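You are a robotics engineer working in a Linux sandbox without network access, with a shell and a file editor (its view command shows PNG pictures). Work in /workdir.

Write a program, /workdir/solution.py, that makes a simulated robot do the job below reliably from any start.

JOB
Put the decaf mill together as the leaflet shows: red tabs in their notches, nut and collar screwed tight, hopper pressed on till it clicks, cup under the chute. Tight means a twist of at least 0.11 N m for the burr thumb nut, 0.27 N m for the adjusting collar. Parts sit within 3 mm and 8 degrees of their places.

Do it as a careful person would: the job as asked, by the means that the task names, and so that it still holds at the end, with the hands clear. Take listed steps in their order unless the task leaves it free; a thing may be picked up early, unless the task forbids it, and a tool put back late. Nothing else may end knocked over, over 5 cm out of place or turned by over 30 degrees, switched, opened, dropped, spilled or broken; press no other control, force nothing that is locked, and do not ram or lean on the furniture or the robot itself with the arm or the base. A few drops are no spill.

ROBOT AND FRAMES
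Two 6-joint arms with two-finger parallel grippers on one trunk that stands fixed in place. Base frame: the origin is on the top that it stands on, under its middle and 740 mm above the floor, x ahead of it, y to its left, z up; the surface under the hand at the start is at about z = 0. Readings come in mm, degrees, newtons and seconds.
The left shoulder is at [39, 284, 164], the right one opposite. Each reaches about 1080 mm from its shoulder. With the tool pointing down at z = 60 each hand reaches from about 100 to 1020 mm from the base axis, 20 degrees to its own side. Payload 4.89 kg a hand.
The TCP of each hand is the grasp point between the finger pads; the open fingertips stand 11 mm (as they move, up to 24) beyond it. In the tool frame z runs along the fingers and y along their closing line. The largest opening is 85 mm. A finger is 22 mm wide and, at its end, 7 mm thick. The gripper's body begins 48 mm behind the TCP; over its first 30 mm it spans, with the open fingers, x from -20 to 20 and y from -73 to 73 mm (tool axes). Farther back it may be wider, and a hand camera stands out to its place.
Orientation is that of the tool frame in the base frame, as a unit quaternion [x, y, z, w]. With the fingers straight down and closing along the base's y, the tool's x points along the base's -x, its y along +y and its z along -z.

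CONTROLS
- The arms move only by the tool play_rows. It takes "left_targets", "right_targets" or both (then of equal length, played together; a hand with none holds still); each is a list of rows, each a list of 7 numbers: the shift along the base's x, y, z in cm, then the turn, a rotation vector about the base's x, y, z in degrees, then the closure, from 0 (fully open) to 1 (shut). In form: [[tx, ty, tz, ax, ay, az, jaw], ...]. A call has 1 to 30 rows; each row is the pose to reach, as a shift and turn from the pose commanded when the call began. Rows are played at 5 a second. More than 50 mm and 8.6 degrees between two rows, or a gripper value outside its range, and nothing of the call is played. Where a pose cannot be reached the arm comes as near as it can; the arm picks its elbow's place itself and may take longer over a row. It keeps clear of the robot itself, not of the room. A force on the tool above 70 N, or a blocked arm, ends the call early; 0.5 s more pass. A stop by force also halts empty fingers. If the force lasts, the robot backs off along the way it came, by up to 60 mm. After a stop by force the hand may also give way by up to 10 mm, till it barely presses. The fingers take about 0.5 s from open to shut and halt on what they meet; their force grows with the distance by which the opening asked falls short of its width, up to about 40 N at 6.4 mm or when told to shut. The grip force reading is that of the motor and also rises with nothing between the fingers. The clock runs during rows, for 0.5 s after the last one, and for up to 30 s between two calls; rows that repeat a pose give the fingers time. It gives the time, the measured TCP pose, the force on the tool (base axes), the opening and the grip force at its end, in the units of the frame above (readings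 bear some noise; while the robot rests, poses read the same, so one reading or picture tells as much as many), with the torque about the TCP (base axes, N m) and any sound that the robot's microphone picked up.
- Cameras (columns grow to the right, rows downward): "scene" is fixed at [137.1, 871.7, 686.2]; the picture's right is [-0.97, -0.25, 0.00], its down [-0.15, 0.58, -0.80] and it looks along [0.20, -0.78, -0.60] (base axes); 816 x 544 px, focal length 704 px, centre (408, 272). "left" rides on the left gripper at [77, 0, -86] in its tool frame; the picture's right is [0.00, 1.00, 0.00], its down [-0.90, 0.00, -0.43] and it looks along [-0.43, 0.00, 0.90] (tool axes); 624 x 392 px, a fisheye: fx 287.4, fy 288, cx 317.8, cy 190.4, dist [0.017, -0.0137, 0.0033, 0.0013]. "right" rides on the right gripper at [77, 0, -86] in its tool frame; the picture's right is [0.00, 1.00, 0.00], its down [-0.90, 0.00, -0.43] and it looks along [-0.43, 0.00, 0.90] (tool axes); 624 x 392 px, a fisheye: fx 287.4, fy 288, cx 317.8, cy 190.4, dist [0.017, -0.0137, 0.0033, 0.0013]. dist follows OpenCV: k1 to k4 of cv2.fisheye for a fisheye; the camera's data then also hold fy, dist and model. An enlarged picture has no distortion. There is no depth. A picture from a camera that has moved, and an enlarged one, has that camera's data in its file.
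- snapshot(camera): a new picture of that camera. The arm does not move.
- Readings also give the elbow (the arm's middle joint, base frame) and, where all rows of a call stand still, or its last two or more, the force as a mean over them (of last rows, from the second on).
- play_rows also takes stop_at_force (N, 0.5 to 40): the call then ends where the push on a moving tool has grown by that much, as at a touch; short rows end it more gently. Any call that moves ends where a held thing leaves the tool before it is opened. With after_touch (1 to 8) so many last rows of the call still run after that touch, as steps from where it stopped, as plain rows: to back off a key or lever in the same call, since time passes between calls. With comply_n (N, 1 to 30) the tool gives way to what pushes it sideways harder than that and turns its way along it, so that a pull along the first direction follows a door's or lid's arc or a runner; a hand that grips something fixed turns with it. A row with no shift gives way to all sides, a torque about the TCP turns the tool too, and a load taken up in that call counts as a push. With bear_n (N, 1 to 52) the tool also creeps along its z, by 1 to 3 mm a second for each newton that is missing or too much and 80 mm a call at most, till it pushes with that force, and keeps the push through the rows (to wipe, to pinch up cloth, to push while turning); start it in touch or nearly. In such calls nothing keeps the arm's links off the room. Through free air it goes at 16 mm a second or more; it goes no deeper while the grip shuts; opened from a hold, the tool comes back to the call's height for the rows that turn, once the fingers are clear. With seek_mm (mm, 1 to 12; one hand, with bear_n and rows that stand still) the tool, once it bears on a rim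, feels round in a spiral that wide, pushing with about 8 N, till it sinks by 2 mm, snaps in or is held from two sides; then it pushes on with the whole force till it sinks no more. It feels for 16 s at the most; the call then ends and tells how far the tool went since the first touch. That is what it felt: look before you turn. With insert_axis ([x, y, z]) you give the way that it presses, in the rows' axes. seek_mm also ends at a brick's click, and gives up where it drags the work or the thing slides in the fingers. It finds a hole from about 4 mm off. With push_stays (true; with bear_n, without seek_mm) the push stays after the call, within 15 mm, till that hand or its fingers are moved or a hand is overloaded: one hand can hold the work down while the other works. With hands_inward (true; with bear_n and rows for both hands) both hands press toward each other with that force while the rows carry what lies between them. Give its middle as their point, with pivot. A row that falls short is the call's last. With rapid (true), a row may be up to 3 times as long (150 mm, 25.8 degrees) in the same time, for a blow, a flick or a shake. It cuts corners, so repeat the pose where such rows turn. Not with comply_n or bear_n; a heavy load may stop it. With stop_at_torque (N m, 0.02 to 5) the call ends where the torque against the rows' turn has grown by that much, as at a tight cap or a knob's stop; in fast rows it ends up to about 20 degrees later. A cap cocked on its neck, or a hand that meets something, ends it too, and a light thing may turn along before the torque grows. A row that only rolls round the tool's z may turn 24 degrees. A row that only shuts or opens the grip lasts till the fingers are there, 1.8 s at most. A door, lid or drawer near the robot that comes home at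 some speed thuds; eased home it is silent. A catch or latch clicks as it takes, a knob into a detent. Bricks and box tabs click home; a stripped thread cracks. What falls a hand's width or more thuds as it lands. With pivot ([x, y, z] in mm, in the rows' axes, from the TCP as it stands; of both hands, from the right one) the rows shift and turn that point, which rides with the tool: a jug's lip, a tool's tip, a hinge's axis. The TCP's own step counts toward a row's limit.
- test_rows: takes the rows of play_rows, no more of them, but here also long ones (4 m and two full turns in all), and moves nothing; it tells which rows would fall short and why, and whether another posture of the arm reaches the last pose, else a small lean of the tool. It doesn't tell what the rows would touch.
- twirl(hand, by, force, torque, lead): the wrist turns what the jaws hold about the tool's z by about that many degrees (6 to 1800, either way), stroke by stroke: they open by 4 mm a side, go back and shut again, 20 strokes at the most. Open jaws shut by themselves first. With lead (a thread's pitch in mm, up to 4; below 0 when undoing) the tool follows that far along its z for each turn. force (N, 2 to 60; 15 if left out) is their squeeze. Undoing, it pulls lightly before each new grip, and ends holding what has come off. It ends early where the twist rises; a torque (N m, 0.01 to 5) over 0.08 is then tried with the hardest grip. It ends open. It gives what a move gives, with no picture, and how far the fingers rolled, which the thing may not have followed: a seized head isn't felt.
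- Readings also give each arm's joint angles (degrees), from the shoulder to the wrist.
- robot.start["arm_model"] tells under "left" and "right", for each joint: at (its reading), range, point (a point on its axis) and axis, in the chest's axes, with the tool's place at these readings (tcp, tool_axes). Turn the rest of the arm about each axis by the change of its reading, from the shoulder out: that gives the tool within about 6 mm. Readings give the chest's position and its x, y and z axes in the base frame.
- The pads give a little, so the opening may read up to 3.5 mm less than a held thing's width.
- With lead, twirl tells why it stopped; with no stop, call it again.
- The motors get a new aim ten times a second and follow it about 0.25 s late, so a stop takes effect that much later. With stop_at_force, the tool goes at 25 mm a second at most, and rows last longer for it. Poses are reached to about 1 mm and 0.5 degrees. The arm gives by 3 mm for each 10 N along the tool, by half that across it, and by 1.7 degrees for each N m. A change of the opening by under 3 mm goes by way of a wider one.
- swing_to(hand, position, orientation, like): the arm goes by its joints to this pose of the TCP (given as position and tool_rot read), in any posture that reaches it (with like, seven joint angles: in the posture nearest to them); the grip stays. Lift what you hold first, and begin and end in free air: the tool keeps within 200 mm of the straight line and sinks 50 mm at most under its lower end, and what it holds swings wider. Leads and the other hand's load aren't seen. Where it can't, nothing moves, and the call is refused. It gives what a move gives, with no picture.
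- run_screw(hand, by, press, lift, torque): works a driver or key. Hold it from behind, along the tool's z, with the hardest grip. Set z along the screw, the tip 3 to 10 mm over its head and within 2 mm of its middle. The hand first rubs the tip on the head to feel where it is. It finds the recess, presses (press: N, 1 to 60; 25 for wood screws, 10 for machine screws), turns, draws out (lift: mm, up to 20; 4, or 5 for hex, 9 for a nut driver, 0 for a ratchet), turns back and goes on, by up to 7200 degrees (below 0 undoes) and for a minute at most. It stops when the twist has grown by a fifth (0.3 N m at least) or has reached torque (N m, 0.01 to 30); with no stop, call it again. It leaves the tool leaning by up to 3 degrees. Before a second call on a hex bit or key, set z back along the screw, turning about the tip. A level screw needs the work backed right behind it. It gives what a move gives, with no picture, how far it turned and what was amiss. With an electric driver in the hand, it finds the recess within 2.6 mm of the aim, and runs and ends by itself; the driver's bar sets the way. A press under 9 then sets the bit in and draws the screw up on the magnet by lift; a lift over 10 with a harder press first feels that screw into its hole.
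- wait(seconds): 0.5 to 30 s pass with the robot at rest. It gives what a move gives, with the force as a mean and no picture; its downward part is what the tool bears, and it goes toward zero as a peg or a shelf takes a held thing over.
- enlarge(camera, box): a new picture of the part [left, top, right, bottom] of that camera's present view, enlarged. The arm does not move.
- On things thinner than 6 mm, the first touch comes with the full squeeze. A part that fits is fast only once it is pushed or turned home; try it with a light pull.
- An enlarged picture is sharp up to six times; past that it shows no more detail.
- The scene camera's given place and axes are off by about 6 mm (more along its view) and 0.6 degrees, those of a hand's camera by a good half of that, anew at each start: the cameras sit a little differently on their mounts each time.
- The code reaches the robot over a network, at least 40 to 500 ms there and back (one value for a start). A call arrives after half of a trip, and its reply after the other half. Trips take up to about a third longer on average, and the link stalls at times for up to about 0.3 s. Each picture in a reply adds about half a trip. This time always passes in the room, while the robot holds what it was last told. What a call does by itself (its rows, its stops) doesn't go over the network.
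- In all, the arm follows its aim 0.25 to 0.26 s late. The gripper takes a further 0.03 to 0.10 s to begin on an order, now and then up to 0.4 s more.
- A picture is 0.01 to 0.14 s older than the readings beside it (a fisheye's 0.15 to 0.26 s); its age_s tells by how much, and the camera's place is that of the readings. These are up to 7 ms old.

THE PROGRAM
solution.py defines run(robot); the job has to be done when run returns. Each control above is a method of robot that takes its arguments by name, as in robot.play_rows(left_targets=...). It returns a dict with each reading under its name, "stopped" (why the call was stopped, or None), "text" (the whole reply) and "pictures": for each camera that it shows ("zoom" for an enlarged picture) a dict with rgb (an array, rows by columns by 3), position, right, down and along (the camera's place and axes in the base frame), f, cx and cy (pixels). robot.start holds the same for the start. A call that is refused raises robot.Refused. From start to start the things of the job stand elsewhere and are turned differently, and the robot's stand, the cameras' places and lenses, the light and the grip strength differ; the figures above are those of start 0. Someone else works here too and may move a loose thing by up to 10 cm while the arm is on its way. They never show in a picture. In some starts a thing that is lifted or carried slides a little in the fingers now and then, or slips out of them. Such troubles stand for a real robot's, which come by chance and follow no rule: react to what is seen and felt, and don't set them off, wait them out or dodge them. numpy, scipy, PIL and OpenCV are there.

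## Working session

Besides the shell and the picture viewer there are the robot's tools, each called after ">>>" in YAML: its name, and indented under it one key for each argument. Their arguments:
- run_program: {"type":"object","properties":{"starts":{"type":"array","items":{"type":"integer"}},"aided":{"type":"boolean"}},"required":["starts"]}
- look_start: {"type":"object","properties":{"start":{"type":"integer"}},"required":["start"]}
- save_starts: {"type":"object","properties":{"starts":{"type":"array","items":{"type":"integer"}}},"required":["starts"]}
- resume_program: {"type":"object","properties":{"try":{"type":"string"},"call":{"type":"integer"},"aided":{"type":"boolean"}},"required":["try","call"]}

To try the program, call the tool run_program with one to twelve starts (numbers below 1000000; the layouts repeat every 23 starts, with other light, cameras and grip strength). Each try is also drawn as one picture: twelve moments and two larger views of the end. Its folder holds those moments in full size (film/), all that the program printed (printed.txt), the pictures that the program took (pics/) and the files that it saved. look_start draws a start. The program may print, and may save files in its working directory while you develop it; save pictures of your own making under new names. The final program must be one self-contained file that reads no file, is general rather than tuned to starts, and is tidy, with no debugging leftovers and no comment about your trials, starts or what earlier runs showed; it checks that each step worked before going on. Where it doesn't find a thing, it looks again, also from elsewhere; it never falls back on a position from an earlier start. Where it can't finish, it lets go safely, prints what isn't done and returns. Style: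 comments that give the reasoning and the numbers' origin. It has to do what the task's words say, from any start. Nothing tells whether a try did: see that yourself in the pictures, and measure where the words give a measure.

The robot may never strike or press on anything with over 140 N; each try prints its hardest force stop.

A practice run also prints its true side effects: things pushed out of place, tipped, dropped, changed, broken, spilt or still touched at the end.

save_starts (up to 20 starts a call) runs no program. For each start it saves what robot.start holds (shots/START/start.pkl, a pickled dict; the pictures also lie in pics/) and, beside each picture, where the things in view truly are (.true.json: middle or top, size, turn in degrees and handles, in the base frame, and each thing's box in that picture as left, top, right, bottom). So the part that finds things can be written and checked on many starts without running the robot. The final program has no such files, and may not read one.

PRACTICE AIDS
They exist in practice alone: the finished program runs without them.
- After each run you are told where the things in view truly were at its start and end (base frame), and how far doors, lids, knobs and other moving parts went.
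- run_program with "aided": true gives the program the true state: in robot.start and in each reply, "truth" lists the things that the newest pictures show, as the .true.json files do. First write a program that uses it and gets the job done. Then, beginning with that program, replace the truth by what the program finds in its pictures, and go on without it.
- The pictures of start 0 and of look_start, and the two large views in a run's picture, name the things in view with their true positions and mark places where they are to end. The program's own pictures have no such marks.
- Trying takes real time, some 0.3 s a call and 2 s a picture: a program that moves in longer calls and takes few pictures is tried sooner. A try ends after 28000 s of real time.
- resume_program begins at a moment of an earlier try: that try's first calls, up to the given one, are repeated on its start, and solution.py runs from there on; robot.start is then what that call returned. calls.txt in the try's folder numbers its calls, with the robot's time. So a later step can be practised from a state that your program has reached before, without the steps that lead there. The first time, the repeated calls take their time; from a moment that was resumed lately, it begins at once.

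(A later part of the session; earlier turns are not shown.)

```bash
cd /workdir && cat src/4_kinematics.py src/5_rig.py
```

```text
# ---------------------------------------------------------------------------------------------
# The arms' geometry. The robot keeps clear of itself but not of the room, so paths are checked
# here. Lengths are those of robot.start["arm_model"]; the right arm mirrors the left one.
# Joints: base, shoulder, elbow, three of the wrist.
# ---------------------------------------------------------------------------------------------

BASE = np.array([60.0, 420.0, 164.0])
UPPER_ARM, FOREARM, WRIST, HAND = 425.0, 392.0, 100.0, 242.0
UPPER_ARM_SIDE, FOREARM_SIDE, WRIST_SIDE = 138.0, 7.0, 134.0  # offsets from the base axis
MIRROR = {"left": np.array([1.0, 1, 1]), "right": np.array([1.0, -1, 1])}
# The joints' ranges less 5 degrees; the middle wrist joint also keeps off its singular 0.
LOWEST = np.array([-165.0, -90, 12, -61, 18, -170])
HIGHEST = np.array([165.0, 107, 159, 268, 162, 170])


def links(joints):
    """For rows of joint angles of a left arm: its sideways axis, joint centres and tool frames."""
    q = np.radians(np.atleast_2d(joints)).T[:, :, None]
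    ahead = np.cos(q[0]) * X - np.sin(q[0]) * Y
    side = np.sin(q[0]) * X + np.cos(q[0]) * Y

    def leaning(a):
        return np.sin(a) * ahead + np.cos(a) * Z

    elbow = BASE + UPPER_ARM * leaning(q[1])
    wrist = elbow + FOREARM * leaning(q[1] + q[2])
    pitch = q[1] + q[2] - q[3] + np.pi / 2
    neck = leaning(pitch)
    palm = wrist - WRIST_SIDE * side + WRIST * neck
    z = np.sin(q[4]) * leaning(pitch + np.pi / 2) - np.cos(q[4]) * side
    x = -np.cos(q[5]) * neck + np.sin(q[5]) * np.cross(z, neck)
    return side, elbow, wrist, palm, palm + HAND * z, np.stack([x, np.cross(z, x), z], axis=-1)


def tool_at(hand, joints):
    place, axes = (part[0] for part in links(joints)[-2:])
    flip = MIRROR[hand]
    return Pose(place * flip, flip[:, None] * axes * flip)


def joints_for(hand, tool):
    """Joint angles for a tool pose, in the posture that the arms start in; None if out of reach."""
    flip = MIRROR[hand]
    x, _, z = (flip[:, None] * tool.R * flip).T
    palm = tool.p * flip - HAND * z - BASE
    out = np.hypot(palm[0], palm[1])
    if out < WRIST_SIDE + 5:
        return None
    pan = np.arctan2(palm[1], palm[0]) + np.arcsin(WRIST_SIDE / out)
    ahead, side = np.array([np.cos(pan), np.sin(pan), 0]), np.array([-np.sin(pan), np.cos(pan), 0])
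    neck = unit(np.cross(z, side))
    r, h = (palm - WRIST * neck) @ ahead, (palm - WRIST * neck) @ Z
    cosine = (r * r + h * h - UPPER_ARM ** 2 - FOREARM ** 2) / (2 * UPPER_ARM * FOREARM)
    if abs(cosine) > 1:
        return None
    bend = np.arccos(cosine)
    lean = np.arctan2(r, h) - np.arctan2(FOREARM * np.sin(bend), UPPER_ARM + FOREARM * cosine)
    pitch = np.arctan2(neck @ ahead, neck @ Z)
    q = np.degrees([-pan, lean, bend, lean + bend - pitch + np.pi / 2, np.arccos(np.clip(-z @ side, -1, 1)),
                    np.arctan2(x @ np.cross(z, neck), -x @ neck)])
    q[0], q[3] = wrap(q[0]), wrap(q[3] - 104) + 104
    return q if np.all((q >= LOWEST) & (q <= HIGHEST)) else None


def hand_balls(gap):
    """Balls (x, y, z, radius) in the tool frame that fill the gripper and its camera."""
    tip, inner = tip_reach(gap), gap / 2
    balls = [(0, 0, -140, 41), (0, 0, -112, 40), (78, 0, -92, 23), (50, 0, -108, 14), (-36, 0, -100, 22),
             (0, 0, -68, 21)]
    for s in (-1, 1):
        balls += [(x, s * (inner + 3.5), tip - z, 3.6) for x in (-7.5, 0, 7.5) for z in (3.5, 10, 18)]
        balls += [(x, s * (inner + 7), tip - z, 7.2) for x in (-4, 4) for z in (13, 24, 34)]
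        balls += [(x, s * (inner + 8), tip - 46, 11) for x in (-9, 9)]
        balls += [(0, s * (inner + 19), tip - 50, 13), (0, s * (47 + gap / 8), tip - 72, 15),
                  (0, s * (52 + gap / 12), -84, 15), (0, s * 22, -72, 22)]
    return np.array(balls, float)


def arm_balls(hand, joints, carried):
    """Balls that fill the arm: centres (rows of joints, balls, 3), radii, and each one's link.

    Links: 0 shoulder, 1 upper arm, 2 elbow and forearm, 3 wrist, 4 what the tool frame carries."""
    side, elbow, wrist, palm, tcp, axes = links(joints)
    base, z = BASE + 0 * side, axes[:, :, 2]
    neck = wrist - WRIST_SIDE * side
    rods = ((0, base - 120 * Z, base + 10 * Z, 64, 4),
            (0, base - 40 * side, base - 150 * side, 63, 4),
            (1, base - UPPER_ARM_SIDE * side, elbow - UPPER_ARM_SIDE * side, 56, 10),
            (2, elbow - 150 * side, elbow - 10 * side, 63, 4),
            (2, elbow - FOREARM_SIDE * side, wrist - FOREARM_SIDE * side, 45, 10),
            (3, wrist + 12 * side, neck, 44, 4),
            (3, neck - 0.2 * (palm - neck), palm, 44, 4),
            (3, palm - 20 * z, palm + 70 * z, 43, 3))
    centres = [a[:, None] + (b - a)[:, None] * np.linspace(0, 1, n)[:, None] for _, a, b, _, n in rods]
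    centres.append(tcp[:, None] + np.einsum("nij,bj->nbi", axes, carried[:, :3] * MIRROR[hand]))
    radii = np.concatenate([[r] * n for *_, r, n in rods] + [carried[:, 3]])
    link = np.concatenate([[k] * n for k, *_, n in rods] + [[4] * len(carried)])
    return np.concatenate(centres, axis=1) * MIRROR[hand], radii, link


class Block:
    """An obstacle: a box between two corners, or with `round` the cylinder that fits in it."""

    def __init__(self, pose, low, high, round=False):
        self.local = (pose @ Pose(np.add(low, high) / 2)).inverse()
        self.half, self.round = np.subtract(high, low) / 2, round

    def distance(self, points):
        q = np.abs(self.local(points))
        if self.round:
            q = np.stack([np.hypot(q[..., 0], q[..., 1]), q[..., 2]], axis=-1)
        q = q - self.half[-q.shape[-1]:]
        return np.linalg.norm(np.maximum(q, 0), axis=-1) + np.minimum(q.max(axis=-1), 0)


# The camera mast on the trunk: foot, bracket, leaning pole and head.
MAST = [Block(Pose(), (-52, -52, 0), (52, 52, 95), round=True),
        Block(Pose(), (-105, -29, 85), (70, 29, 116)),
        Block(Pose((5, 0, 110), turn(-12.5 * Y)), (-22, -22, 0), (22, 22, 720), round=True),
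        Block(Pose(), (-200, -70, 780), (-60, 70, 950))]
FEET = [Block(Pose((60, side * 420, 0)), (-76, -76, 0), (76, 76, 40), round=True) for side in (-1, 1)]


class Rig:
    """The robot's controls, in poses of the base frame, with paths kept clear of the room."""

    ROOMY = 14  # mm kept from everything on the way; long moves end up to 3 mm off

    def __init__(self, robot):
        self.robot, self.now = robot, robot.start
        self.jaw = {hand: float(np.clip(1 - self.gap(hand) / 85, 0, 1)) for hand in HANDS}
        self.load = {hand: np.zeros((0, 4)) for hand in HANDS}  # balls that fill a held part
        self.room = {}  # name: list of Blocks
        self.floor = 0.0  # the wrist and hand stay above this height
        self.mounts = {hand: Pose() for hand in HANDS}  # true camera, seen from the stated one
        self.lens = {hand: robot.start["pictures"][hand] for hand in HANDS}
        self.camera = {hand: self.tool(hand).inverse() @ camera_pose(self.lens[hand]) for hand in HANDS}
        self.random = np.random.default_rng(0)

    # --- readings

    def tool(self, hand):
        return Pose(self.now[hand + "_position"], Rotation.from_quat(self.now[hand + "_tool_rot"]).as_matrix())

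    def joints(self, hand):
        return np.delete(np.array(self.now[hand + "_joint angles"], float), 2)  # the third is a dummy

    def gap(self, hand):
        return float(self.now[hand + "_finger_gap"])

    def force(self, hand):
        return np.array(self.now[hand + "_force"], float)

    def call(self, control, **arguments):
        self.now = getattr(self.robot, control)(**arguments)
        return self.now

    def steady_force(self, hand, seconds=0.5):
        self.call("wait", seconds=seconds)
        return self.force(hand)

    # --- pictures

    def aiming(self, hand, point, R, distance, row=0.0):
        """The tool pose that has `point` on the camera's axis, or `row` degrees above it."""
        camera = self.camera[hand]
        return Pose(point - R @ camera(distance * (turn(row * X) @ Z)), R)

    def enlarge(self, hand, box):
        box = np.clip(np.round(box), 0, [624, 392, 624, 392]).astype(int).tolist()
        data = self.robot.enlarge(camera=hand, box=box)["pictures"]["zoom"]
        # The camera's pose is given with more digits than the tool's, so take the tool's from it.
        return Picture(data, hand, self.mounts, camera_pose(data) @ self.camera[hand].inverse(), self.gap(hand))

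    def photo(self, hand, point, radius):
        """An enlarged picture of the ball of this radius round a point."""
        q = (self.tool(hand) @ self.camera[hand] @ self.mounts[hand]).inverse()(point)
        lens = self.lens[hand]
        off_axis = np.arctan2(np.hypot(q[0], q[1]), q[2])  # the fisheye is equidistant to 1 %
        middle = np.array([lens["cx"], lens["cy"]]) + lens["f"] * off_axis * unit(q[:2])
        half = np.clip(lens["f"] * np.arctan(radius / norm(q)), 48, 150)  # 48: no more detail below
        middle = np.clip(middle, half, np.array([624, 392]) - half)
        return self.enlarge(hand, np.concatenate([middle - half, middle + half]))

    # --- moves

    def play(self, hand, poses, opening=None, **options):
        """Run through tool poses; gives the reason for a stop, or None."""
        if opening is not None:
            self.jaw[hand] = float(np.clip(1 - opening / 85, 0, 1))
        start = self.tool(hand)
        for first in range(0, len(poses), 30):
            rows = [np.concatenate([(pose.p - start.p) / 10, turn_of(pose.R @ start.R.T), [self.jaw[hand]]]).tolist()
                    for pose in poses[first:first + 30]]
            if self.call("play_rows", **{hand + "_targets": rows}, **options)["stopped"]:
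                return self.now["stopped"]
            start = poses[first + len(rows) - 1]
        return None

    def line(self, hand, goal, step=20.0, degrees=6.0, **options):
        """Go straight to a pose, `step` mm or `degrees` a row (rows are 0.2 s)."""
        start = self.tool(hand)
        count = int(np.ceil(max(norm(goal.p - start.p) / step, norm(turn_of(goal.R @ start.R.T)) / degrees, 1)))
        return self.play(hand, [start.toward(goal, k / count) for k in range(1, count + 1)], **options)

    def settle(self, hand, goal, within=0.5, tries=6):
        """The joints stick by about a millimetre, so correct by the readings till near enough."""
        for attempt in range(tries):
            tool = self.tool(hand)
            off = (goal.p - tool.p) @ goal.R
            if norm(off * [1, 1, 0.6]) < within and norm(turn_of(goal.R @ tool.R.T)) < 0.5:
                return
            self.line(hand, tool.toward(goal, 0.75 if attempt else 1.0), step=4)

    def grip(self, hand, opening):
        self.play(hand, [self.tool(hand)], opening)

    # --- paths

    def carried(self, hand, gap=None):
        return np.vstack([hand_balls(self.gap(hand) if gap is None else gap), self.load[hand]])

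    def clearance(self, hand, joints, carried=None, ignore=(), partner=True, floor=None):
        """For rows of joint angles, the least distance (mm) to the room, the robot and itself."""
        carried = self.carried(hand) if carried is None else carried
        centres, radii, link = arm_balls(hand, joints, carried)
        least = self._apart(centres, radii, link >= 3, centres, radii, link <= 1)
        least = np.minimum(least, self._apart(centres, radii, link == 4, centres, radii, link == 2))
        if partner:
            second = arm_balls(other(hand), self.joints(other(hand)), self.carried(other(hand)))
            least = np.minimum(least, self._apart(centres, radii, link >= 0, *second[:2], second[2] >= 0))
        lowest = (centres[:, link > 1, 2] - radii[link > 1]).min(axis=1)
        least = np.minimum(least, lowest - (self.floor if floor is None else floor))
        moving, size = centres[:, link > 0], radii[link > 0]
        for block in MAST + FEET + [b for name, blocks in self.room.items() if name not in ignore for b in blocks]:
            least = np.minimum(least, (block.distance(moving) - size).min(axis=1))
        # Rows can only steer the arm while its wrist is well ahead of the base's axis.
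        side, _, _, palm = links(joints)[:4]
        return np.minimum(least, np.sum((palm - BASE) * np.cross(side, Z), axis=1) - 70)

    @staticmethod
    def _apart(a, size_a, of_a, b, size_b, of_b):
        a, b = a[:, of_a], b[:, of_b]
        squares = (a * a).sum(-1)[:, :, None] + (b * b).sum(-1)[:, None] - 2 * a @ b.transpose(0, 2, 1)
        return (np.sqrt(np.maximum(squares, 0)) - size_a[of_a][:, None] - size_b[of_b]).min(axis=(1, 2))

    def rate(self, hand, tools, **conditions):
        """The clearance of each tool pose; far below zero for those out of reach."""
        found = [joints_for(hand, tool) for tool in tools]
        reached = [k for k, q in enumerate(found) if q is not None]
        least = np.full(len(tools), -999.0)
        for first in range(0, len(reached), 200):
            batch = reached[first:first + 200]
            least[batch] = self.clearance(hand, np.array([found[k] for k in batch]), **conditions)
        return least

    def find_path(self, hand, goal):
        """Joint waypoints to `goal`: direct, else over the top, else by two growing trees."""
        start = self.joints(hand)
        near_ends = np.minimum(self.clearance(hand, np.array([start, goal])), self.ROOMY) - 1

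        def free(a, b):
            way = np.linspace(a, b, int(np.abs(b - a) @ [1, 1, 0.8, 0.4, 0.4, 0.15] / 1.2) + 2)
            # Near an end that is itself tight, ask for no more room than that end has.
            needed = [room + 0.7 * np.abs(way - end)[:, :5].max(axis=1) for room, end in zip(near_ends, (start, goal))]
            return bool(np.all(self.clearance(hand, way) >= np.minimum(np.minimum(*needed), self.ROOMY - 1)))

        def raised(joints, height):
            tool = tool_at(hand, joints)
            high = joints_for(hand, tool.shifted(Z * max(height - tool.p[2], 0)))
            return joints if high is None else high

        def shortened(path):
            short = [path[0]]
            while len(path) > 1:
                path = path[next(k for k in range(len(path) - 1, 0, -1) if k == 1 or free(path[0], path[k])):]
                short.append(path[0])
            return short

        for height in (0, 150, 240, 330, 420):
            path = [start, raised(start, height), raised(goal, height), goal]
            if all(free(a, b) for a, b in zip(path, path[1:])):
                return shortened(path)
        trees = [[[start]], [[goal]]]  # each entry is a whole path from its root
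        low = np.maximum(np.minimum(start, goal) - [50, 50, 50, 70, 25, 40], LOWEST)
        high = np.minimum(np.maximum(start, goal) + [50, 30, 30, 50, 25, 40], HIGHEST)
        for k in range(700):
            target = self.random.uniform(low, high)
            branch = min(trees[k % 2], key=lambda path: norm(path[-1] - target))
            target = branch[-1] + (target - branch[-1]) * min(1, self.random.uniform(10, 60) / norm(target - branch[-1]))
            if free(branch[-1], target):
                trees[k % 2].append(branch + [target])
                facing = min(trees[1 - k % 2], key=lambda path: norm(path[-1] - target))
                if free(facing[-1], target):
                    path = branch + [target] + facing[::-1]
                    return shortened(path[::-1] if k % 2 else path)
        raise Trouble(f"no clear path for the {hand} arm")

    def follow(self, hand, path, speed):
        """Play joint waypoints as rows of at most `speed` mm, easing in and out of each leg."""
        poses, true_start = [], self.tool(hand)
        for a, b in zip(path, path[1:]):
            fine = [tool_at(hand, q) for q in np.linspace(a, b, 25)]
            effort = np.cumsum([0] + [max(norm(v.p - u.p) / speed, norm(turn_of(v.R @ u.R.T)) / 7.5,
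                                          np.abs(b - a)[:4].max() / 24 / 7.0, 1e-6) for u, v in zip(fine, fine[1:])])
            count = int(np.ceil(effort[-1])) + 1
            strides = np.array([0.5] + [1] * (count - 2) + [0.5])
            shares = np.interp(np.cumsum(strides) / strides.sum() * effort[-1], effort, np.linspace(0, 1, 25))
            poses += [tool_at(hand, a + share * (b - a)) for share in shares]
        slip = true_start.p - tool_at(hand, path[0]).p  # the joints read to 0.1 degree only
        stopped = self.play(hand, [pose.shifted(slip) for pose in poses])
        if stopped or norm(self.tool(hand).p - poses[-1].p) > 12:
            raise Trouble(f"the {hand} arm did not get where it was sent ({stopped})")

    def make_way(self, hand, tools, carried=None):
        """Park the other arm, by the smallest move, where it leaves these tool poses free."""
        idle = other(hand)
        wanted = [q for q in (joints_for(hand, tool) for tool in tools) if q is not None]
        centres, radii, _ = arm_balls(hand, np.array(wanted), self.carried(hand) if carried is None else carried)
        centres, radii = centres.reshape(1, -1, 3), np.tile(radii, len(wanted))

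        def room_left(joints):
            balls, size, link = arm_balls(idle, joints, self.carried(idle))
            return self._apart(balls, size, link >= 0, centres, radii, radii > 0)

        present = self.joints(idle)
        enough = min(60, 0.8 * min(np.hypot(*(centres[0] - BASE * MIRROR[idle])[:, :2].T) - radii - 64))
        if room_left(present)[0] >= enough:
            return
        # Postures with the tool pointing down: an easy one, a drawn-in one and two upright ones.
        parks = np.array([(pan, lean, bend, lean + bend, 90, np.clip(present[5], -90, 90))
                          for pan in range(-150, 151, 15) for lean, bend in ((-15, 95), (-35, 105), (-25, 60), (-5, 25))],
                         float)
        parks = parks[self.clearance(idle, parks) > 30]
        left = np.array([room_left(park)[0] for park in parks])
        cost = np.abs(parks - present) @ [1, 0.5, 0.5, 0, 0, 0] + 20 * np.maximum(enough - left, 0)
        for park in parks[np.argsort(cost)[:3]]:
            try:
                return self.follow(idle, self.find_path(idle, park), 42)
            except Trouble:
                continue
        raise Trouble(f"the {idle} arm cannot get out of the way")

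    def travel(self, hand, goal, then=()):
        """Go to a tool pose by a clear path; `then` are poses that are to be free afterwards."""
        joints = joints_for(hand, goal)
        if joints is None:
            raise Trouble(f"a pose is out of the {hand} arm's reach")
        self.make_way(hand, [goal, *then])
        self.follow(hand, self.find_path(hand, joints), 30 if len(self.load[hand]) else 42)
```

```bash
cd /workdir && cat dev/j1.py dev/harness.py dev/r1.py dev/build.sh
```

```text
def upright(yaw):
    """The tool pointing down, rolled by `yaw` about the vertical."""
    return turn(yaw * Z) @ DOWN


LEAN={'cup':18}
class Job:
    def __init__(self, robot):
        self.rig = Rig(robot)
        self.at = {}  # name: pose of the foot of each thing that stands on the table
        self.fitted = []  # parts on the mill
        self.calibrated = set()

    def note(self, name, pose):
        self.at[name] = pose
        if name == "mill":
            blocks = [Block(pose, *box) for box in (PLATE, BODY, CHUTE)]
            blocks += [Block(pose, (-r, -r, 100), (r, r, z), round=True) for r, z in ((28, 136), (4, 167))]
            blocks += [self.block(part, self.place_of(part)) for part in self.fitted]
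        else:
            blocks = [self.block(name, pose)]
        self.rig.room[name] = blocks

    @staticmethod
    def block(name, pose):
        shape = PARTS[name].shape
        return Block(pose, (-shape.radius, -shape.radius, 0), (shape.radius, shape.radius, shape.height), round=True)

    def place_of(self, name):
        return self.at["mill"] @ Pose((HOLDER * (name == "cup"), 0, PARTS[name].seat))

    def stack(self):
        return [(PARTS[name].shape, self.place_of(name)) for name in self.fitted]

    def effort(self, hand, tools):
        present = self.rig.joints(hand)
        found = [joints_for(hand, tool) for tool in tools]
        return np.array([999 if q is None else np.abs(q - present) @ [1, 1, 1, 0.5, 0.5, 0.3] for q in found])

    def calibrate(self, hand):
        rig, mill = self.rig, self.at["mill"]
        point, fits = mill(148 * Z), []
        yaws = np.arange(-180, 180, 30)
        base = [rig.aiming(hand, point, upright(y), 185) for y in yaws]
        good = yaws[rig.rate(hand, base, partner=False) > 20]
        q6 = np.array([joints_for(hand, rig.aiming(hand, point, upright(y), 185))[5] for y in good])
        picks = [good[np.argmin(np.abs(q6 - want))] for want in (0, 100, -100)]
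        views = [(picks[0], 25, 230), (picks[0], 0, 170), (picks[1], 0, 200), (picks[2], 0, 200), (picks[0], -20, 190)]
        for yaw, pitch, distance in views:
            tool = rig.aiming(hand, point, upright(yaw) @ turn(pitch * Y), distance)
            if rig.rate(hand, [tool], partner=False)[0] < 15:
                print('skip view', yaw, pitch)
                continue
            rig.travel(hand, tool)
            picture = rig.photo(hand, point, 42)
            rough = slide(picture, SEAT, mill, 10, ways=picture.eye.R.T[:2])[0]
            fits.append(fit([picture], SEAT, rough, [3, 3, 3, 0.01, 0.01, 0.01], (1.5, 1, 0.6)))
        fits[0].pose = Pose(fits[0].pose.p * [1, 1, 0], fits[0].pose.R)
        pose = calibrate(fits, [10, 10, 0.5, 0.01, 0.01, 0.01])
        final = fit([f.matches[0].picture for f in fits], SEAT, pose, [2, 2, 1, 0.01, 0.01, 3], (1, 0.6))
        print('calib', hand, [round(f.support, 2) for f in fits], round(final.support, 2), pose.p, heading(final.pose.R[:, 0]), rig.mounts[hand].p, turn_of(rig.mounts[hand].R))
        self.note("mill", final.pose)
        KEEP.extend(('mill', 'calib', f.matches[0].picture, final.pose) for f in fits)
        self.calibrated.add(hand)

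    def grasp_pose(self, name, yaw):
        part, pose = PARTS[name], self.at[name]
        R = swing(Z, pose.axis) @ upright(yaw) @ turn(-LEAN.get(name, 0) * Y)
        return Pose(pose((part.tips + 10) * Z) - R[:, 2] * (tip_reach(part.width) - 10), R)

    def opening_for(self, name):
        return min(PARTS[name].width + 13, 85)

    def plan_grasp(self, name, hands=HANDS, keep=None):
        rig, part = self.rig, PARTS[name]
        balls = hand_balls(self.opening_for(name))
        yaws, best = np.arange(-180, 180, 15), (-np.inf, None, None)
        grasps = [self.grasp_pose(name, yaw) for yaw in yaws]
        for hand in hands:
            room = np.min([rig.rate(hand, [g.shifted(rise * self.at[name].axis) for g in grasps], carried=balls, ignore=(name,),
                                    partner=False, floor=-50) for rise in (0, 20, 45, 75)], axis=0)
            lowest = np.array([(g(balls[:, :3])[:, 2] - balls[:, 3]).min() for g in grasps])
            roll = np.array([abs(q[5]) if (q := joints_for(hand, g)) is not None else 0 for g in grasps])
            score = np.minimum(room, 16) + 4 * np.minimum(lowest - 2, 0) - roll / 60
            score += 3 * np.tanh(self.at[name].p[1] * MIRROR[hand][1] / 100)
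            if keep is not None:
                score += 3 * (yaws == keep)
            if score.max() > best[0]:
                best = score.max(), hand, yaws[score.argmax()], room[score.argmax()], lowest[score.argmax()]
        print('grasp', name, best[1], *np.round([best[0], *best[2:]], 1))
        return best[1:3]

    def look_at_part(self, hand, name, pictures):
        part, pose = PARTS[name], self.at[name]
        picture = self.rig.photo(hand, pose(Z * part.shape.height / 2), np.hypot(part.shape.radius, part.shape.height / 2) + 12)
        pictures.append(picture)
        rough = slide(picture, part.shape, pose, 7 if len(pictures) == 1 else 3)[0]
        found = fit(pictures, part.shape, rough, [5, 5, 1 if len(pictures) == 1 else 3, 5, 5, 0.01])
        print(' look', name, found.pose.p, round(angle(found.pose.axis, Z), 1), 'sup', round(found.support, 2))
        pose = found.pose
        if angle(pose.axis, Z) < 4:
            pose = pose.turned(swing(pose.axis, Z), pose(Z * part.shape.height / 2))
        self.note(name, pose)
        KEEP.append((name, 'table', picture, found.pose))

    def pick(self, name):
        rig, part = self.rig, PARTS[name]
        hand, yaw = self.plan_grasp(name)
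        if hand not in self.calibrated:
            self.calibrate(hand)
        pictures, middle = [], self.at[name](Z * part.shape.height / 2)
        turns = [(t, d) for t in (-120, -90, -60, 60, 90, 120) for d in (185, 240)]
        views = [rig.aiming(hand, middle, upright(yaw + t), d) for t, d in turns]
        score = np.minimum(rig.rate(hand, views, partner=False), 20) - self.effort(hand, views) / 30 - np.array([d / 30 + abs(abs(t) - 90) / 30 for t, d in turns])
        rig.grip(hand, self.opening_for(name))
        rig.travel(hand, views[score.argmax()])
        self.look_at_part(hand, name, pictures)
        hand, yaw = self.plan_grasp(name, [hand], yaw)
        rise = part.shape.height - part.tips + 30
        grasp = self.grasp_pose(name, yaw)
        rig.travel(hand, grasp.shifted(rise * self.at[name].axis), [grasp])
        self.look_at_part(hand, name, pictures)
        grasp = self.grasp_pose(name, yaw)
        above = grasp.shifted((rise - 22) * self.at[name].axis)
        rig.line(hand, above, step=8)
        rig.settle(hand, above, 0.7)
        stopped = rig.line(hand, grasp, step=4, stop_at_force=5)
        rig.settle(hand, grasp, 0.6, 3)
        rig.grip(hand, 0)
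        held = rig.tool(hand).inverse() @ self.at[name]
        print(' shut', stopped, rig.gap(hand), held.p, rig.force(hand))
        held = Pose(held.p * [1, 0, 1], held.R)
        rig.line(hand, grasp.shifted(60 * Z), step=12)
        del rig.room[name], self.at[name]
        self.load(hand, name, held)
        return hand, held

    def load(self, hand, name, held):
        shape = PARTS[name].shape
        size = min(shape.radius, shape.height / 2, 12)
        ring = [((shape.radius - size) * np.cos(a), (shape.radius - size) * np.sin(a), z)
                for a in np.linspace(0, 2 * np.pi, 10, endpoint=False) for z in (size, shape.height - size)]
        self.rig.load[hand] = np.column_stack([held(ring), np.full(len(ring), size * 1.3)])

    def look_in_hand(self, hand, name, held):
        rig, shape = self.rig, PARTS[name].shape
        picture = rig.photo(hand, (rig.tool(hand) @ held)(Z * shape.height / 2), np.hypot(shape.radius, shape.height / 2) + 8)
        tool = picture.tool
        found = fit([picture], shape, tool @ held, [1, 1, 1, 2, 2, 0.01], (1.5, 1, 0.6))
        seen = tool.inverse() @ found.pose
        print(' in hand', name, held.p, '->', seen.p, seen.axis, 'sup', round(found.support, 2), 'gap', rig.gap(hand))
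        KEEP.append((name, 'hand', picture, found.pose))
        return seen

    def look_at_mill(self, hand):
        mill = self.at["mill"]
        picture = self.rig.photo(hand, mill(145 * Z), 42)
        found = fit([picture], SEAT, slide(picture, SEAT, mill, 5, self.stack())[0], [5, 5, 0.3, 0.01, 0.01, 0.3], (1.2, 0.6), self.stack())
        print(' mill', found.pose.p, heading(found.pose.R[:, 0]), 'sup', round(found.support, 2))
        KEEP.append(('mill', tuple(self.fitted), picture, found.pose))
        self.note("mill", found.pose)

    def top(self):
        return max([167] + [PARTS[n].seat + PARTS[n].shape.height for n in self.fitted])

    def present(self, hand, name, held):
        """Bring the part over the mill; gives the tool's turn and the part's pose in the hand."""
        rig = self.rig
        spins = (0, 180) if name == "ring" else np.arange(-180, 180, 15)

        def tool_for(spin, height):
            return self.at["mill"] @ Pose(height * Z, turn(spin * Z)) @ held.inverse()

        hovers = [tool_for(spin, self.top() + 25) for spin in spins]
        views = [h.shifted(-55 * h.R[:, 0] + 15 * Z) for h in hovers]
        room = np.minimum(rig.rate(hand, hovers, partner=False), rig.rate(hand, views, partner=False))
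        roll = np.array([abs(q[5]) if (q := joints_for(hand, g)) is not None else 0 for g in hovers])
        best = np.argmax(np.minimum(room, 16) - roll / 30)
        spin = spins[best]
        rig.travel(hand, views[best], [hovers[best]])
        self.look_at_mill(hand)
        rig.line(hand, tool_for(spin, self.top() + 25), step=15)
        held = self.look_in_hand(hand, name, held)
        return (lambda height: tool_for(spin, height)), held

    def show(self, hand, what):
        n = self.rig.now
        print(' ', what, (n['stopped'] or '')[:60], 'p', self.rig.tool(hand).p - self.at['mill'].p, 'F', n[hand + '_force'], 'T', n[hand + '_torque'], 'gap', n[hand + '_finger_gap'])

    def lower(self, hand, name, held, **k):
        rig, part = self.rig, PARTS[name]
        tool_for, held = self.present(hand, name, held, **k)
        foot = lambda: (self.at['mill'].inverse() @ rig.tool(hand) @ held).p
        rig.line(hand, tool_for(part.entry + 4), step=8)
        rig.settle(hand, tool_for(part.entry + 3), 0.4)
        print('  foot', foot())
        rig.play(hand, [rig.tool(hand)] * int(min(30, 10 + (part.entry - part.seat) / 2.5)), bear_n=7)
        self.show(hand, 'borne'); print('  foot', foot(), rig.now['clock'], extra(rig), tr(rig, part.title))
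        return tool_for, held

    def let_go(self, hand, name):
        rig = self.rig
        rig.grip(hand, min(rig.gap(hand) + 8, 85))
        tool = rig.tool(hand)
        rig.load[hand] = np.zeros((0, 4))
        self.fitted.append(name)
        rig.line(hand, Pose([tool.p[0], tool.p[1], self.top() + 24 + 22], tool.R), step=10)
        self.note("mill", self.at["mill"])
        KEEP.append((name, 'on', rig.photo(hand, self.at['mill'](Z * (self.top() - 20)), 55), self.place_of(name)))


import pickle,os,json,glob,sys,time
np.set_printoptions(precision=2,suppress=True,linewidth=170)
KEEP=[]
SHORT={'decaf mill':'mill','grounds sweeper':'sweeper','cone burr':'cone','burr thumb nut':'nut','ring burr':'ring','adjusting collar':'collar','hopper seal':'seal','small hopper':'hopper','small hopper lid':'lid','grounds cup':'cup','mill leaflet':'leaflet','mill parts board':'b1','mill fittings board':'b2'}
def start_number(): return int(os.getcwd().split('_start')[1].split('_')[0])
def truth_of(n):
    T={}
    for f in glob.glob(f'/workdir/shots/{n%23}/pics/*.true.json'):
        for t in json.load(open(f))['things']:
            if t['name'] in SHORT: T[SHORT[t['name']]]=t
    return T
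def flat(o):
    if isinstance(o,Pose): return ('P',o.p,o.R)
    if isinstance(o,Block): return ('B',flat(o.local),o.half,o.round)
    if isinstance(o,dict): return {k:flat(v) for k,v in o.items() if k!='rgb'}
    if isinstance(o,list): return [flat(v) for v in o]
    if isinstance(o,tuple): return ('T',[flat(v) for v in o])
    return o
def unflat(o):
    if isinstance(o,tuple):
        if o[0]=='P': return Pose(o[1],o[2])
        if o[0]=='T': return tuple(unflat(v) for v in o[1])
        b=Block.__new__(Block); b.local,b.half,b.round=unflat(o[1]),o[2],o[3]; return b
    if isinstance(o,dict): return {k:unflat(v) for k,v in o.items()}
    if isinstance(o,list): return [unflat(v) for v in o]
    return o
class Counting:
    def __init__(s,robot,n=0): s.r,s.n,s.start=robot,n,robot.start
    def __getattr__(s,k):
        f=getattr(s.r,k)
        def g(**a):
            s.n+=1; return f(**a)
        return g
def checkpoint(job,tag,**extra):
    job.rig.call('wait',seconds=.5)
    print(f'== {tag}: call {job.rig.robot.n} t={job.rig.now["clock"]}')
    pickle.dump(flat(dict(job={k:v for k,v in vars(job).items() if k!='rig'},rig={k:v for k,v in vars(job.rig).items() if k not in('robot','now','random')},n=job.rig.robot.n,extra=extra)),open(f'cp_{tag}.pkl','wb'))
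    dump()
def dump():
    pickle.dump([(n,w,dict(rgb=p.rgb,position=p.stated.p,right=p.stated.R[:,0],down=p.stated.R[:,1],along=p.stated.R[:,2],f=p.f,cx=p.centre[0]+.5,cy=p.centre[1]+.5),p.hand,flat(p.mounts),flat(p.tool),p.gap,flat(q)) for n,w,p,q in KEEP],open('keep.pkl','wb'))
def restore(robot,path):
    d=unflat(pickle.load(open(path,'rb'))); job=Job.__new__(Job); vars(job).update(d['job']); rig=job.rig=Rig.__new__(Rig); vars(rig).update(d['rig'])
    rig.robot=Counting(robot,d['n']); rig.now=robot.start; rig.random=np.random.default_rng(0); return job,d['extra']
def true_survey(job):
    T=truth_of(start_number()); O=Pose(); L=T['leaflet']['centre']
    job.rig.room['walls']=[Block(O,(L[0]+112,-2000,-100),(2000,2000,3000)),Block(O,(-2000,-2000,-100),(2000,-670,3000))]
    job.rig.room['leaflet']=[Block(Pose([L[0],L[1],0]),(-100+k*25,-215,0),(100,215,35*k+35)) for k in range(8)]
    m=T['mill']; job.note('mill',Pose([*m['centre'][:2],0],turn((m['yaw']-90)*Z))@Pose([-34,0,0]))
    for n,p in PARTS.items():
        if n not in T: continue
        t=T[n]; job.note(n,Pose([*t['centre'][:2],t['foot_top_z'][0]],turn((t['yaw']+90)*Z)))
def tr(rig,key): return [(t['centre'],t['yaw'],t['tilt']) for t in rig.now.get('truth',[]) if key==t['name']]
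def extra(rig): return [l for l in rig.now['text'].split('\n') if not l.startswith(('left','right','chest','clock','truth'))]
def run(robot):
    job=Job(Counting(robot)); rig=job.rig; true_survey(job); T=truth_of(start_number())
    T={SHORT[t['name']]:t for t in rig.call('wait',seconds=.5)['truth'] if t['name'] in SHORT}
    try:
        for h,(x,y,t) in (('left',(440,170,-5)),('right',(440,-170,-5)),('right',(300,-170,20)),('left',(300,170,20))):
            rig.travel(h,Pose((x,y,380),turn(t*Y)@DOWN))
            for box in ((98,0,338,240),(298,0,538,240)): KEEP.append(('survey',{k:rig.joints(k).tolist() for k in HANDS},rig.enlarge(h,box),Pose()))
        pickle.dump(T,open('truth.pkl','wb'))
        for h in HANDS: job.calibrate(h)
        for name,part in PARTS.items():
            middle=np.array(T[name]['centre']); job.note(name,Pose(middle-Z*part.shape.height/2))
            best=None
            for h in HANDS:
                yaws=np.arange(-180,180,30); V=[rig.aiming(h,middle,upright(y),200) for y in yaws]; c=rig.rate(h,V,partner=False)
                q6=np.array([joints_for(h,v)[5] if k>0 else 0 for v,k in zip(V,c)])
                ok=c>15; s=ok.sum()+2*np.sign(middle[1])*MIRROR[h][1]
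                if best is None or s>best[0]: best=s,h,[V[i] for i in np.argsort(q6) if ok[i] and abs(q6[i])<130]
            _,h,V=best
            for v in ([V[0],V[len(V)//2],V[-1]] if len(V)>2 else V):
                try: rig.travel(h,v)
                except Trouble as e: print(name,e); continue
                KEEP.append((name,'table',rig.photo(h,middle,np.hypot(part.shape.radius,part.shape.height/2)+12),job.at[name]))
    finally: dump()
#!/bin/bash
cd /workdir; for f in src/[1-5]*.py "$@"; do cat $f; done > solution.py; python3 -m py_compile solution.py
```

```bash
cd /workdir && cat dev/lib.py dev/c2.py dev/s1.py dev/ho.py; ls runs/020_start6 runs/020_start6/* | head -60
```

```text
import sys,glob,json,pickle,time,os
for f in sorted(glob.glob('/workdir/src/[1-5]*.py')): exec(compile(open(f).read(),f,'exec'))
np.set_printoptions(precision=2,suppress=True,linewidth=170)
_CAM=Pose([77,0,-86],Rotation.from_matrix(np.column_stack([[0,1,0],[-0.903,0,-0.4295],[-0.4295,0,0.903]])).as_matrix())
def loadpic(path,hand,mounts,gap=85):
    c=json.load(open(path[:-4]+'.json')); c['rgb']=cv2.imread(path)[:,:,::-1].copy()
    p=Picture(c,hand,mounts,None,gap); p.tool=p.stated@_CAM.inverse(); p.name=path; return p
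def draw(pic,items,gamma=.7,size=None):
    im=(255*(pic.rgb[:,:,::-1]/255.)**gamma).astype(np.uint8).copy()
    for it in items:
        shape,pose=it[:2]; m=Match(pic,shape,pose,.6,it[2] if len(it)>2 else ()); g,w,pts,_=m.misfit(pose,.25)
        for u,k in zip(pic.project(pts)[0],w): cv2.circle(im,(int(u[0]*8),int(u[1]*8)),12,(0,255,0) if k>.4 else (0,0,255),-1,cv2.LINE_AA,3)
    return im if size is None else cv2.resize(im,(size,size),interpolation=cv2.INTER_AREA)
def sheet(path,ims,cols):
    ims=list(ims); ims+=[ims[0]*0]*(-len(ims)%cols)
    cv2.imwrite(path,np.vstack([np.hstack(ims[i:i+cols]) for i in range(0,len(ims),cols)]),[1,92])
def refine_dims(groups,shape,reach=.8):
    """groups: list of (pictures,pose,covers). prints suggested dr,dz per rim / dy,dz per line, with support"""
    data={}
    for pics,pose,cov in groups:
        for p in pics:
            m=Match(p,shape,pose,reach,cov); g,w,pts,sl=m.misfit(pose,reach*.5); sl=sl@pose.R; w2=m.misfit(pose,.25)[1]
            rad=unit(m.local*[1,1,0])
            for n in np.unique(m.numbers):
                k=m.numbers==n
                if len(shape.rims)<=n<len(shape.rims)+len(shape.lines): J=sl[k]
                else: J=np.column_stack([np.sum(sl[k]*rad[k],1),sl[k,2]])
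                data.setdefault(n,[]).append((J,g[k],w[k],w2[k]))
    al=shape.rims+shape.lines+shape.walls
    for n in sorted(data):
        J,g,w,w2=(np.concatenate(x) for x in zip(*data[n]))
        d=np.linalg.solve(J.T@(J*w[:,None])+np.eye(J.shape[1])*.5,J.T@(g*w)); print(n,al[n],'n',len(g),'sup %.2f'%w2.mean(),'d',d)
def solve_dims(make,d,groups,reaches,calibrate=True,spread=[10,10,.01,.01,.01,.01],free=None):
    """joint-ish alternation: dims by numeric gradient incl. pose+mount. groups: list of [pics,pose,covers]"""
    keys=free or list(d)
    for reach in reaches:
        S=make(**d); mounts=groups[0][0][0].mounts
        n=len(keys); N=n+12+6*len(groups); A=np.zeros((N,N)); b=np.zeros(N)
        A[:n,:n]=np.eye(n)/3**2
        for hi,h in enumerate(HANDS):
            st=1/np.array([3,3,3,.4,.4,.4])**2*(1 if calibrate else 1e8); k=n+6*hi; A[k:k+6,k:k+6]=np.diag(st)
            if calibrate: b[k:k+6]=-st*np.r_[mounts[h].p,turn_of(mounts[h].R)]
        Sd=[make(**{**d,k:d[k]+.01}) for k in keys]
        for gi,(pics,pose,cov) in enumerate(groups):
            k0=n+12+6*gi; A[k0:k0+6,k0:k0+6]=np.diag(1/np.array(spread)**2)
            for p in pics:
                m=Match(p,S,pose,reach,cov); g,w,pts,sl=m.misfit(pose,reach*.4); J=np.zeros((len(g),N)); sll=sl@pose.R; rad=unit(m.local*[1,1,0])
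                nr,nl=len(S.rims),len(S.lines)
                for j,S2 in enumerate(Sd):
                    for e in np.unique(m.numbers):
                        k=m.numbers==e
                        if e<nr: dr,dz=(np.array(S2.rims[e])-S.rims[e])/.01; J[k,j]=np.sum(sll[k]*(rad[k]*dr+Z*dz),1)
                        elif e<nr+nl:
                            L=np.array(S.lines[e-nr],float); D=(np.array(S2.lines[e-nr],float)-L)/.01; t=((m.local[k]-L[0])@(L[1]-L[0])/norm(L[1]-L[0])**2)[:,None]
                            J[k,j]=np.sum(sll[k]*(D[0]*(1-t)+D[1]*t),1)
                        else:
                            L=np.array(S.walls[e-nr-nl],float); D=(np.array(S2.walls[e-nr-nl])-L)/.01; t=((m.local[k,2]-L[1])/(L[3]-L[1]))[:,None]
                            dd=D[:2]*(1-t)+D[2:]*t; J[k,j]=np.sum(sll[k]*(rad[k]*dd[:,:1]+Z*dd[:,1:]),1)
                J[:,k0:k0+3]=sl; J[:,k0+3:k0+6]=np.radians(np.cross(pts-pose.p,sl)); e=p.eye; k=n+6*HANDS.index(p.hand)
                J[:,k:k+3]=-sl@e.R; J[:,k+3:k+6]=-np.radians(np.cross(pts-e.p,sl))@e.R
                w=w*min(1,60/max(1,len(g)))/max(reach*.3,m.grain)**2; A+=J.T@(J*w[:,None]); b+=J.T@(g*w)
        x=np.linalg.solve(A,b)
        for j,k in enumerate(keys): d[k]=d[k]+x[j]
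        for hi,h in enumerate(HANDS): c=x[n+6*hi:n+6*hi+6]; mounts[h]=mounts[h]@Pose(c[:3],turn(c[3:]))
        for gi,G in enumerate(groups): c=x[n+12+6*gi:n+18+6*gi]; G[1]=Pose(G[1].p+c[:3],turn(c[3:])@G[1].R)
    print({k:round(float(v),2) for k,v in d.items()})
    return make(**d)

SHORT={'decaf mill':'mill','grounds sweeper':'sweeper','cone burr':'cone','burr thumb nut':'nut','ring burr':'ring','adjusting collar':'collar','hopper seal':'seal','small hopper':'hopper','small hopper lid':'lid','grounds cup':'cup','mill leaflet':'leaflet','mill parts board':'b1','mill fittings board':'b2'}
def truth_of(n):
    T={}
    for f in glob.glob(f'/workdir/shots/{n%23}/pics/*.true.json'):
        d=json.load(open(f))
        for t in (d if isinstance(d,list) else d.get('things',d)):
            if t['name'] in SHORT: T[SHORT[t['name']]]=t
    return T
exec(open('/workdir/dev/harness.py').read())
def kept(run):
    out=[]
    for n,w,d,h,m,t,g,q in pickle.load(open(glob.glob(f'/workdir/runs/{run}*/keep.pkl')[0],'rb')): out.append((n,w,Picture(d,h,unflat(m),unflat(t),g),unflat(q)))
    return out
def shape_of(n): return SEAT if n=='mill' else PARTS[n].shape
def show_kept(run,sel=lambda n,w:True,cols=6,size=330,marks=True,out='/workdir/view/a.jpg'):
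    ims=[]
    for n,w,p,q in kept(run):
        if sel(n,w):
            im=draw(p,[(shape_of(n),q)] if marks else [],size=size); cv2.putText(im,f'{n} {w}'[:30],(3,14),0,.5,(255,255,0),1); ims.append(im)
    sheet(out,ims,cols)
def data020(s):
    K=kept(f'020_start{s}'); T=pickle.load(open(f'/workdir/runs/020_start{s}/truth.pkl','rb')); c=unflat(pickle.load(open('/workdir/dev/mounts020.pkl','rb'))[s])
    for k in K: k[2].mounts=c['mounts']
    return K,T,c['mill']
S020=(0,4,5,6,10,12,17,22)
exec(open('/workdir/dev/lib.py').read())
out={}
for s in (0,4,5,6,10,12,17,22):
    K=kept(f'020_start{s}'); T=pickle.load(open(f'runs/020_start{s}/truth.pkl','rb')); m=T['mill']
    mill=Pose([*m['centre'][:2],0],turn((m['yaw']-90)*Z))@Pose([-34,0,0]); mounts={h:Pose() for h in HANDS}
    for h in HANDS:
        fits=[]
        for n,w,p,q in K:
            if w=='calib' and p.hand==h:
                p.mounts=mounts; ray=unit(mill(140*Z)-p.eye.p); F=[]
                for d in range(-15,16,5):
                    r=slide(p,SEAT,mill.shifted(d*ray),10,ways=p.eye.R.T[:2])[0]
                    F.append(fit([p],SEAT,r,[5,5,5,.01,.01,.01],(1.5,1,.6)))
                fits.append(max(F,key=lambda f:f.support))
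        ms=[m.settled(f.pose) for f in fits for m in f.matches]; pose=mill
        for _ in range(4): pose=improve(ms,pose,mill,[10,10,.5,.01,.01,.01],.2,[h])
        f=fit([m.picture for m in ms],SEAT,pose,[2,2,1,.01,.01,3],(1,.6))
        print(s,h[0],round(f.support,2),f.pose.p,round(heading(f.pose.R[:,0]),1),mounts[h].p,turn_of(mounts[h].R),[round(float(norm(fit([m.picture],SEAT,f.pose,[2,2,.01,.01,.01,.01],(.6,)).pose.p-f.pose.p)),2) for m in ms])
    out[s]=flat(dict(mounts=mounts,mill=f.pose))
pickle.dump(out,open('dev/mounts020.pkl','wb'))
exec(open('/workdir/dev/lib.py').read())
ims=[]
for s in (0,4,6,22):
    K,T,mill=data020(s); acc=np.zeros((800,1060,3)); wt=np.zeros((800,1060))+1e-6
    x,y=np.meshgrid(760-np.arange(800),530-np.arange(1060),indexing='ij'); P=np.stack([x,y,0*x+4],-1).astype(float)
    for n,w,p,q in K:
        if n=='survey':
            u,d=p.project(P); ok=np.all((u>0)&(u<624),-1); k=ok*np.exp(-np.hypot(x-p.eye.p[0],y-p.eye.p[1])/20)
            acc+=sample(p.rgb,u)*k[...,None]*1e9; wt+=k*1e9
    ims.append(cv2.resize((acc/wt[...,None])[...,::-1].astype(np.uint8),None,fx=.85,fy=.85,interpolation=cv2.INTER_AREA))
sheet('view/a.jpg',ims,2)
exec(open('/workdir/dev/lib.py').read())
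class R0:
    start=pickle.load(open('/workdir/shots/14/start.pkl','rb'))
rig=Rig(R0()); rig.floor=130; rig.room['w']=[Block(Pose(),(620,-2000,-100),(2000,2000,3000)),Block(Pose(),(440,-20,0),(900,620,268))]
res=[]
for p in itertools.product((250,350,450),(-100,0,100),(330,420,520)):
  for az in range(-180,180,20):
    for el in range(-80,81,20):
        d=turn(az*Z)@turn(-el*Y)@X   # left tool z
        sc=[]
        for h,z in (('left',d),('right',-d)):
            tools=[Pose(np.array(p)-24*z,swing(Z,z)@turn(r*Z)) for r in (0,90,180,270)]
            q=[joints_for(h,t) for t in tools]
            c=rig.rate(h,tools,partner=False)
            m=[min(c[k],40,min((q[k]-LOWEST)[:5].min(),(HIGHEST-q[k])[:5].min())) if q[k] is not None else -99 for k in range(4)]
            sc.append(np.sort(m)[-2])
        res.append((min(sc),p,az,el))
res.sort(key=lambda r:-r[0])
for r in res[:25]: print(r)
print(sum(r[0]>10 for r in res))
runs/020_start6/calls.txt
runs/020_start6/film.png
runs/020_start6/keep.pkl
runs/020_start6/printed.txt
runs/020_start6/solution.py
runs/020_start6/truth.pkl

runs/020_start6:
calls.txt
film
film.png
keep.pkl
pics
printed.txt
solution.py
truth.pkl

runs/020_start6/film:
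00_0s.png
01_11s.png
02_34s.png
03_50s.png
04_62s.png
05_76s.png
06_101s.png
07_115s.png
08_129s.png
09_150s.png
10_182s.png
11_201s.png

runs/020_start6/pics:
000_left.json
000_left.png
000_right.json
000_right.png
000_scene.json
000_scene.png
003_zoom.json
003_zoom.png
004_zoom.json
004_zoom.png
007_zoom.json
007_zoom.png
008_zoom.json
008_zoom.png
010_zoom.json
010_zoom.png
011_zoom.json
011_zoom.png
013_zoom.json
013_zoom.png
014_zoom.json
014_zoom.png
018_zoom.json
018_zoom.png
020_zoom.json
020_zoom.png
023_zoom.json
023_zoom.png
```

```bash
cd /workdir && for s in 6 10 12 17; do echo == $s; cat runs/020_start$s/printed.txt | tail -20; done; grep -n -i -B1 -A1 -E "short|reach|near|clear" runs/020_start10/calls.txt | cut -c1-400 | head -40; head -30 runs/020_start10/calls.txt | cut -c1-300
```

```text
== 6
calib left [0.86, 0.67, 0.65, 0.72, 0.6] 0.5 [240.38   3.42  -1.03] 170.87872633068835 [-1.52 -2.89 -0.63] [-0.28  0.31 -0.09]
calib right [0.83, 0.42, 0.47, 0.45, 0.54] 0.32 [240.36   5.63   1.55] 170.7952899434796 [2.96 7.5  1.29] [ 0.63 -0.18 -0.15]
sweeper the right arm did not get where it was sent (None)
sweeper the left arm cannot get out of the way
sweeper the left arm cannot get out of the way
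== 10
calib left [0.85, 0.7, 0.67, 0.6, 0.55] 0.65 [374.17 -20.45   0.15] -176.50840729151903 [ 0.01  1.86 -1.2 ] [ 0.03  0.3  -0.02]
calib right [0.82, 0.63, 0.68, 0.61, 0.54] 0.6 [374.13 -19.85  -0.46] -176.93409553912556 [ 1.12 -3.   -1.53] [ 0.15 -0.23 -0.15]
lid the left arm did not get where it was sent (None)
== 12
calib left [0.79, 0.68, 0.64, 0.72, 0.57] 0.65 [240.71  -7.41   1.27] 7.883383431887977 [-1.38  3.27 -2.87] [ 0.13  0.73 -0.44]
calib right [0.83, 0.68, 0.71, 0.75, 0.57] 0.68 [239.23  -6.71   0.46] 7.009832639421244 [-2.28  2.22  1.79] [-0.02 -0.22  0.14]
collar the left arm did not get where it was sent (None)
== 17
calib left [0.82, 0.63, 0.65, 0.74, 0.56] 0.65 [320.36  -4.65   0.54] 169.60832002746986 [-0.2  -1.67  3.63] [ 0.37  0.46 -0.2 ]
calib right [0.85, 0.64, 0.68, 0.76, 0.56] 0.65 [321.05  -6.05   0.37] 169.36266285029308 [-0.72 -1.74  1.97] [-0.14 -0.04 -0.  ]
cup the left arm did not get where it was sent (None)
1 1.2 s wait
2 2.6 s play_rows
3 2.8 s enlarge
4 3.1 s enlarge
5 4.9 s play_rows
6 5.1 s enlarge
7 5.4 s enlarge
8 7.5 s play_rows
9 7.7 s enlarge
10 8.1 s enlarge
11 10.2 s play_rows
12 10.4 s enlarge
13 10.7 s enlarge
14 13.4 s play_rows
15 13.7 s enlarge
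16 15.8 s play_rows
17 18.1 s play_rows
18 18.3 s enlarge
19 22.1 s play_rows
20 22.3 s enlarge
21 29.2 s play_rows
22 29.4 s enlarge
23 34.3 s play_rows
24 34.5 s enlarge
25 37.7 s play_rows
26 40.7 s play_rows
27 40.9 s enlarge
28 42.5 s play_rows
29 44.8 s play_rows
30 45.0 s enlarge
```

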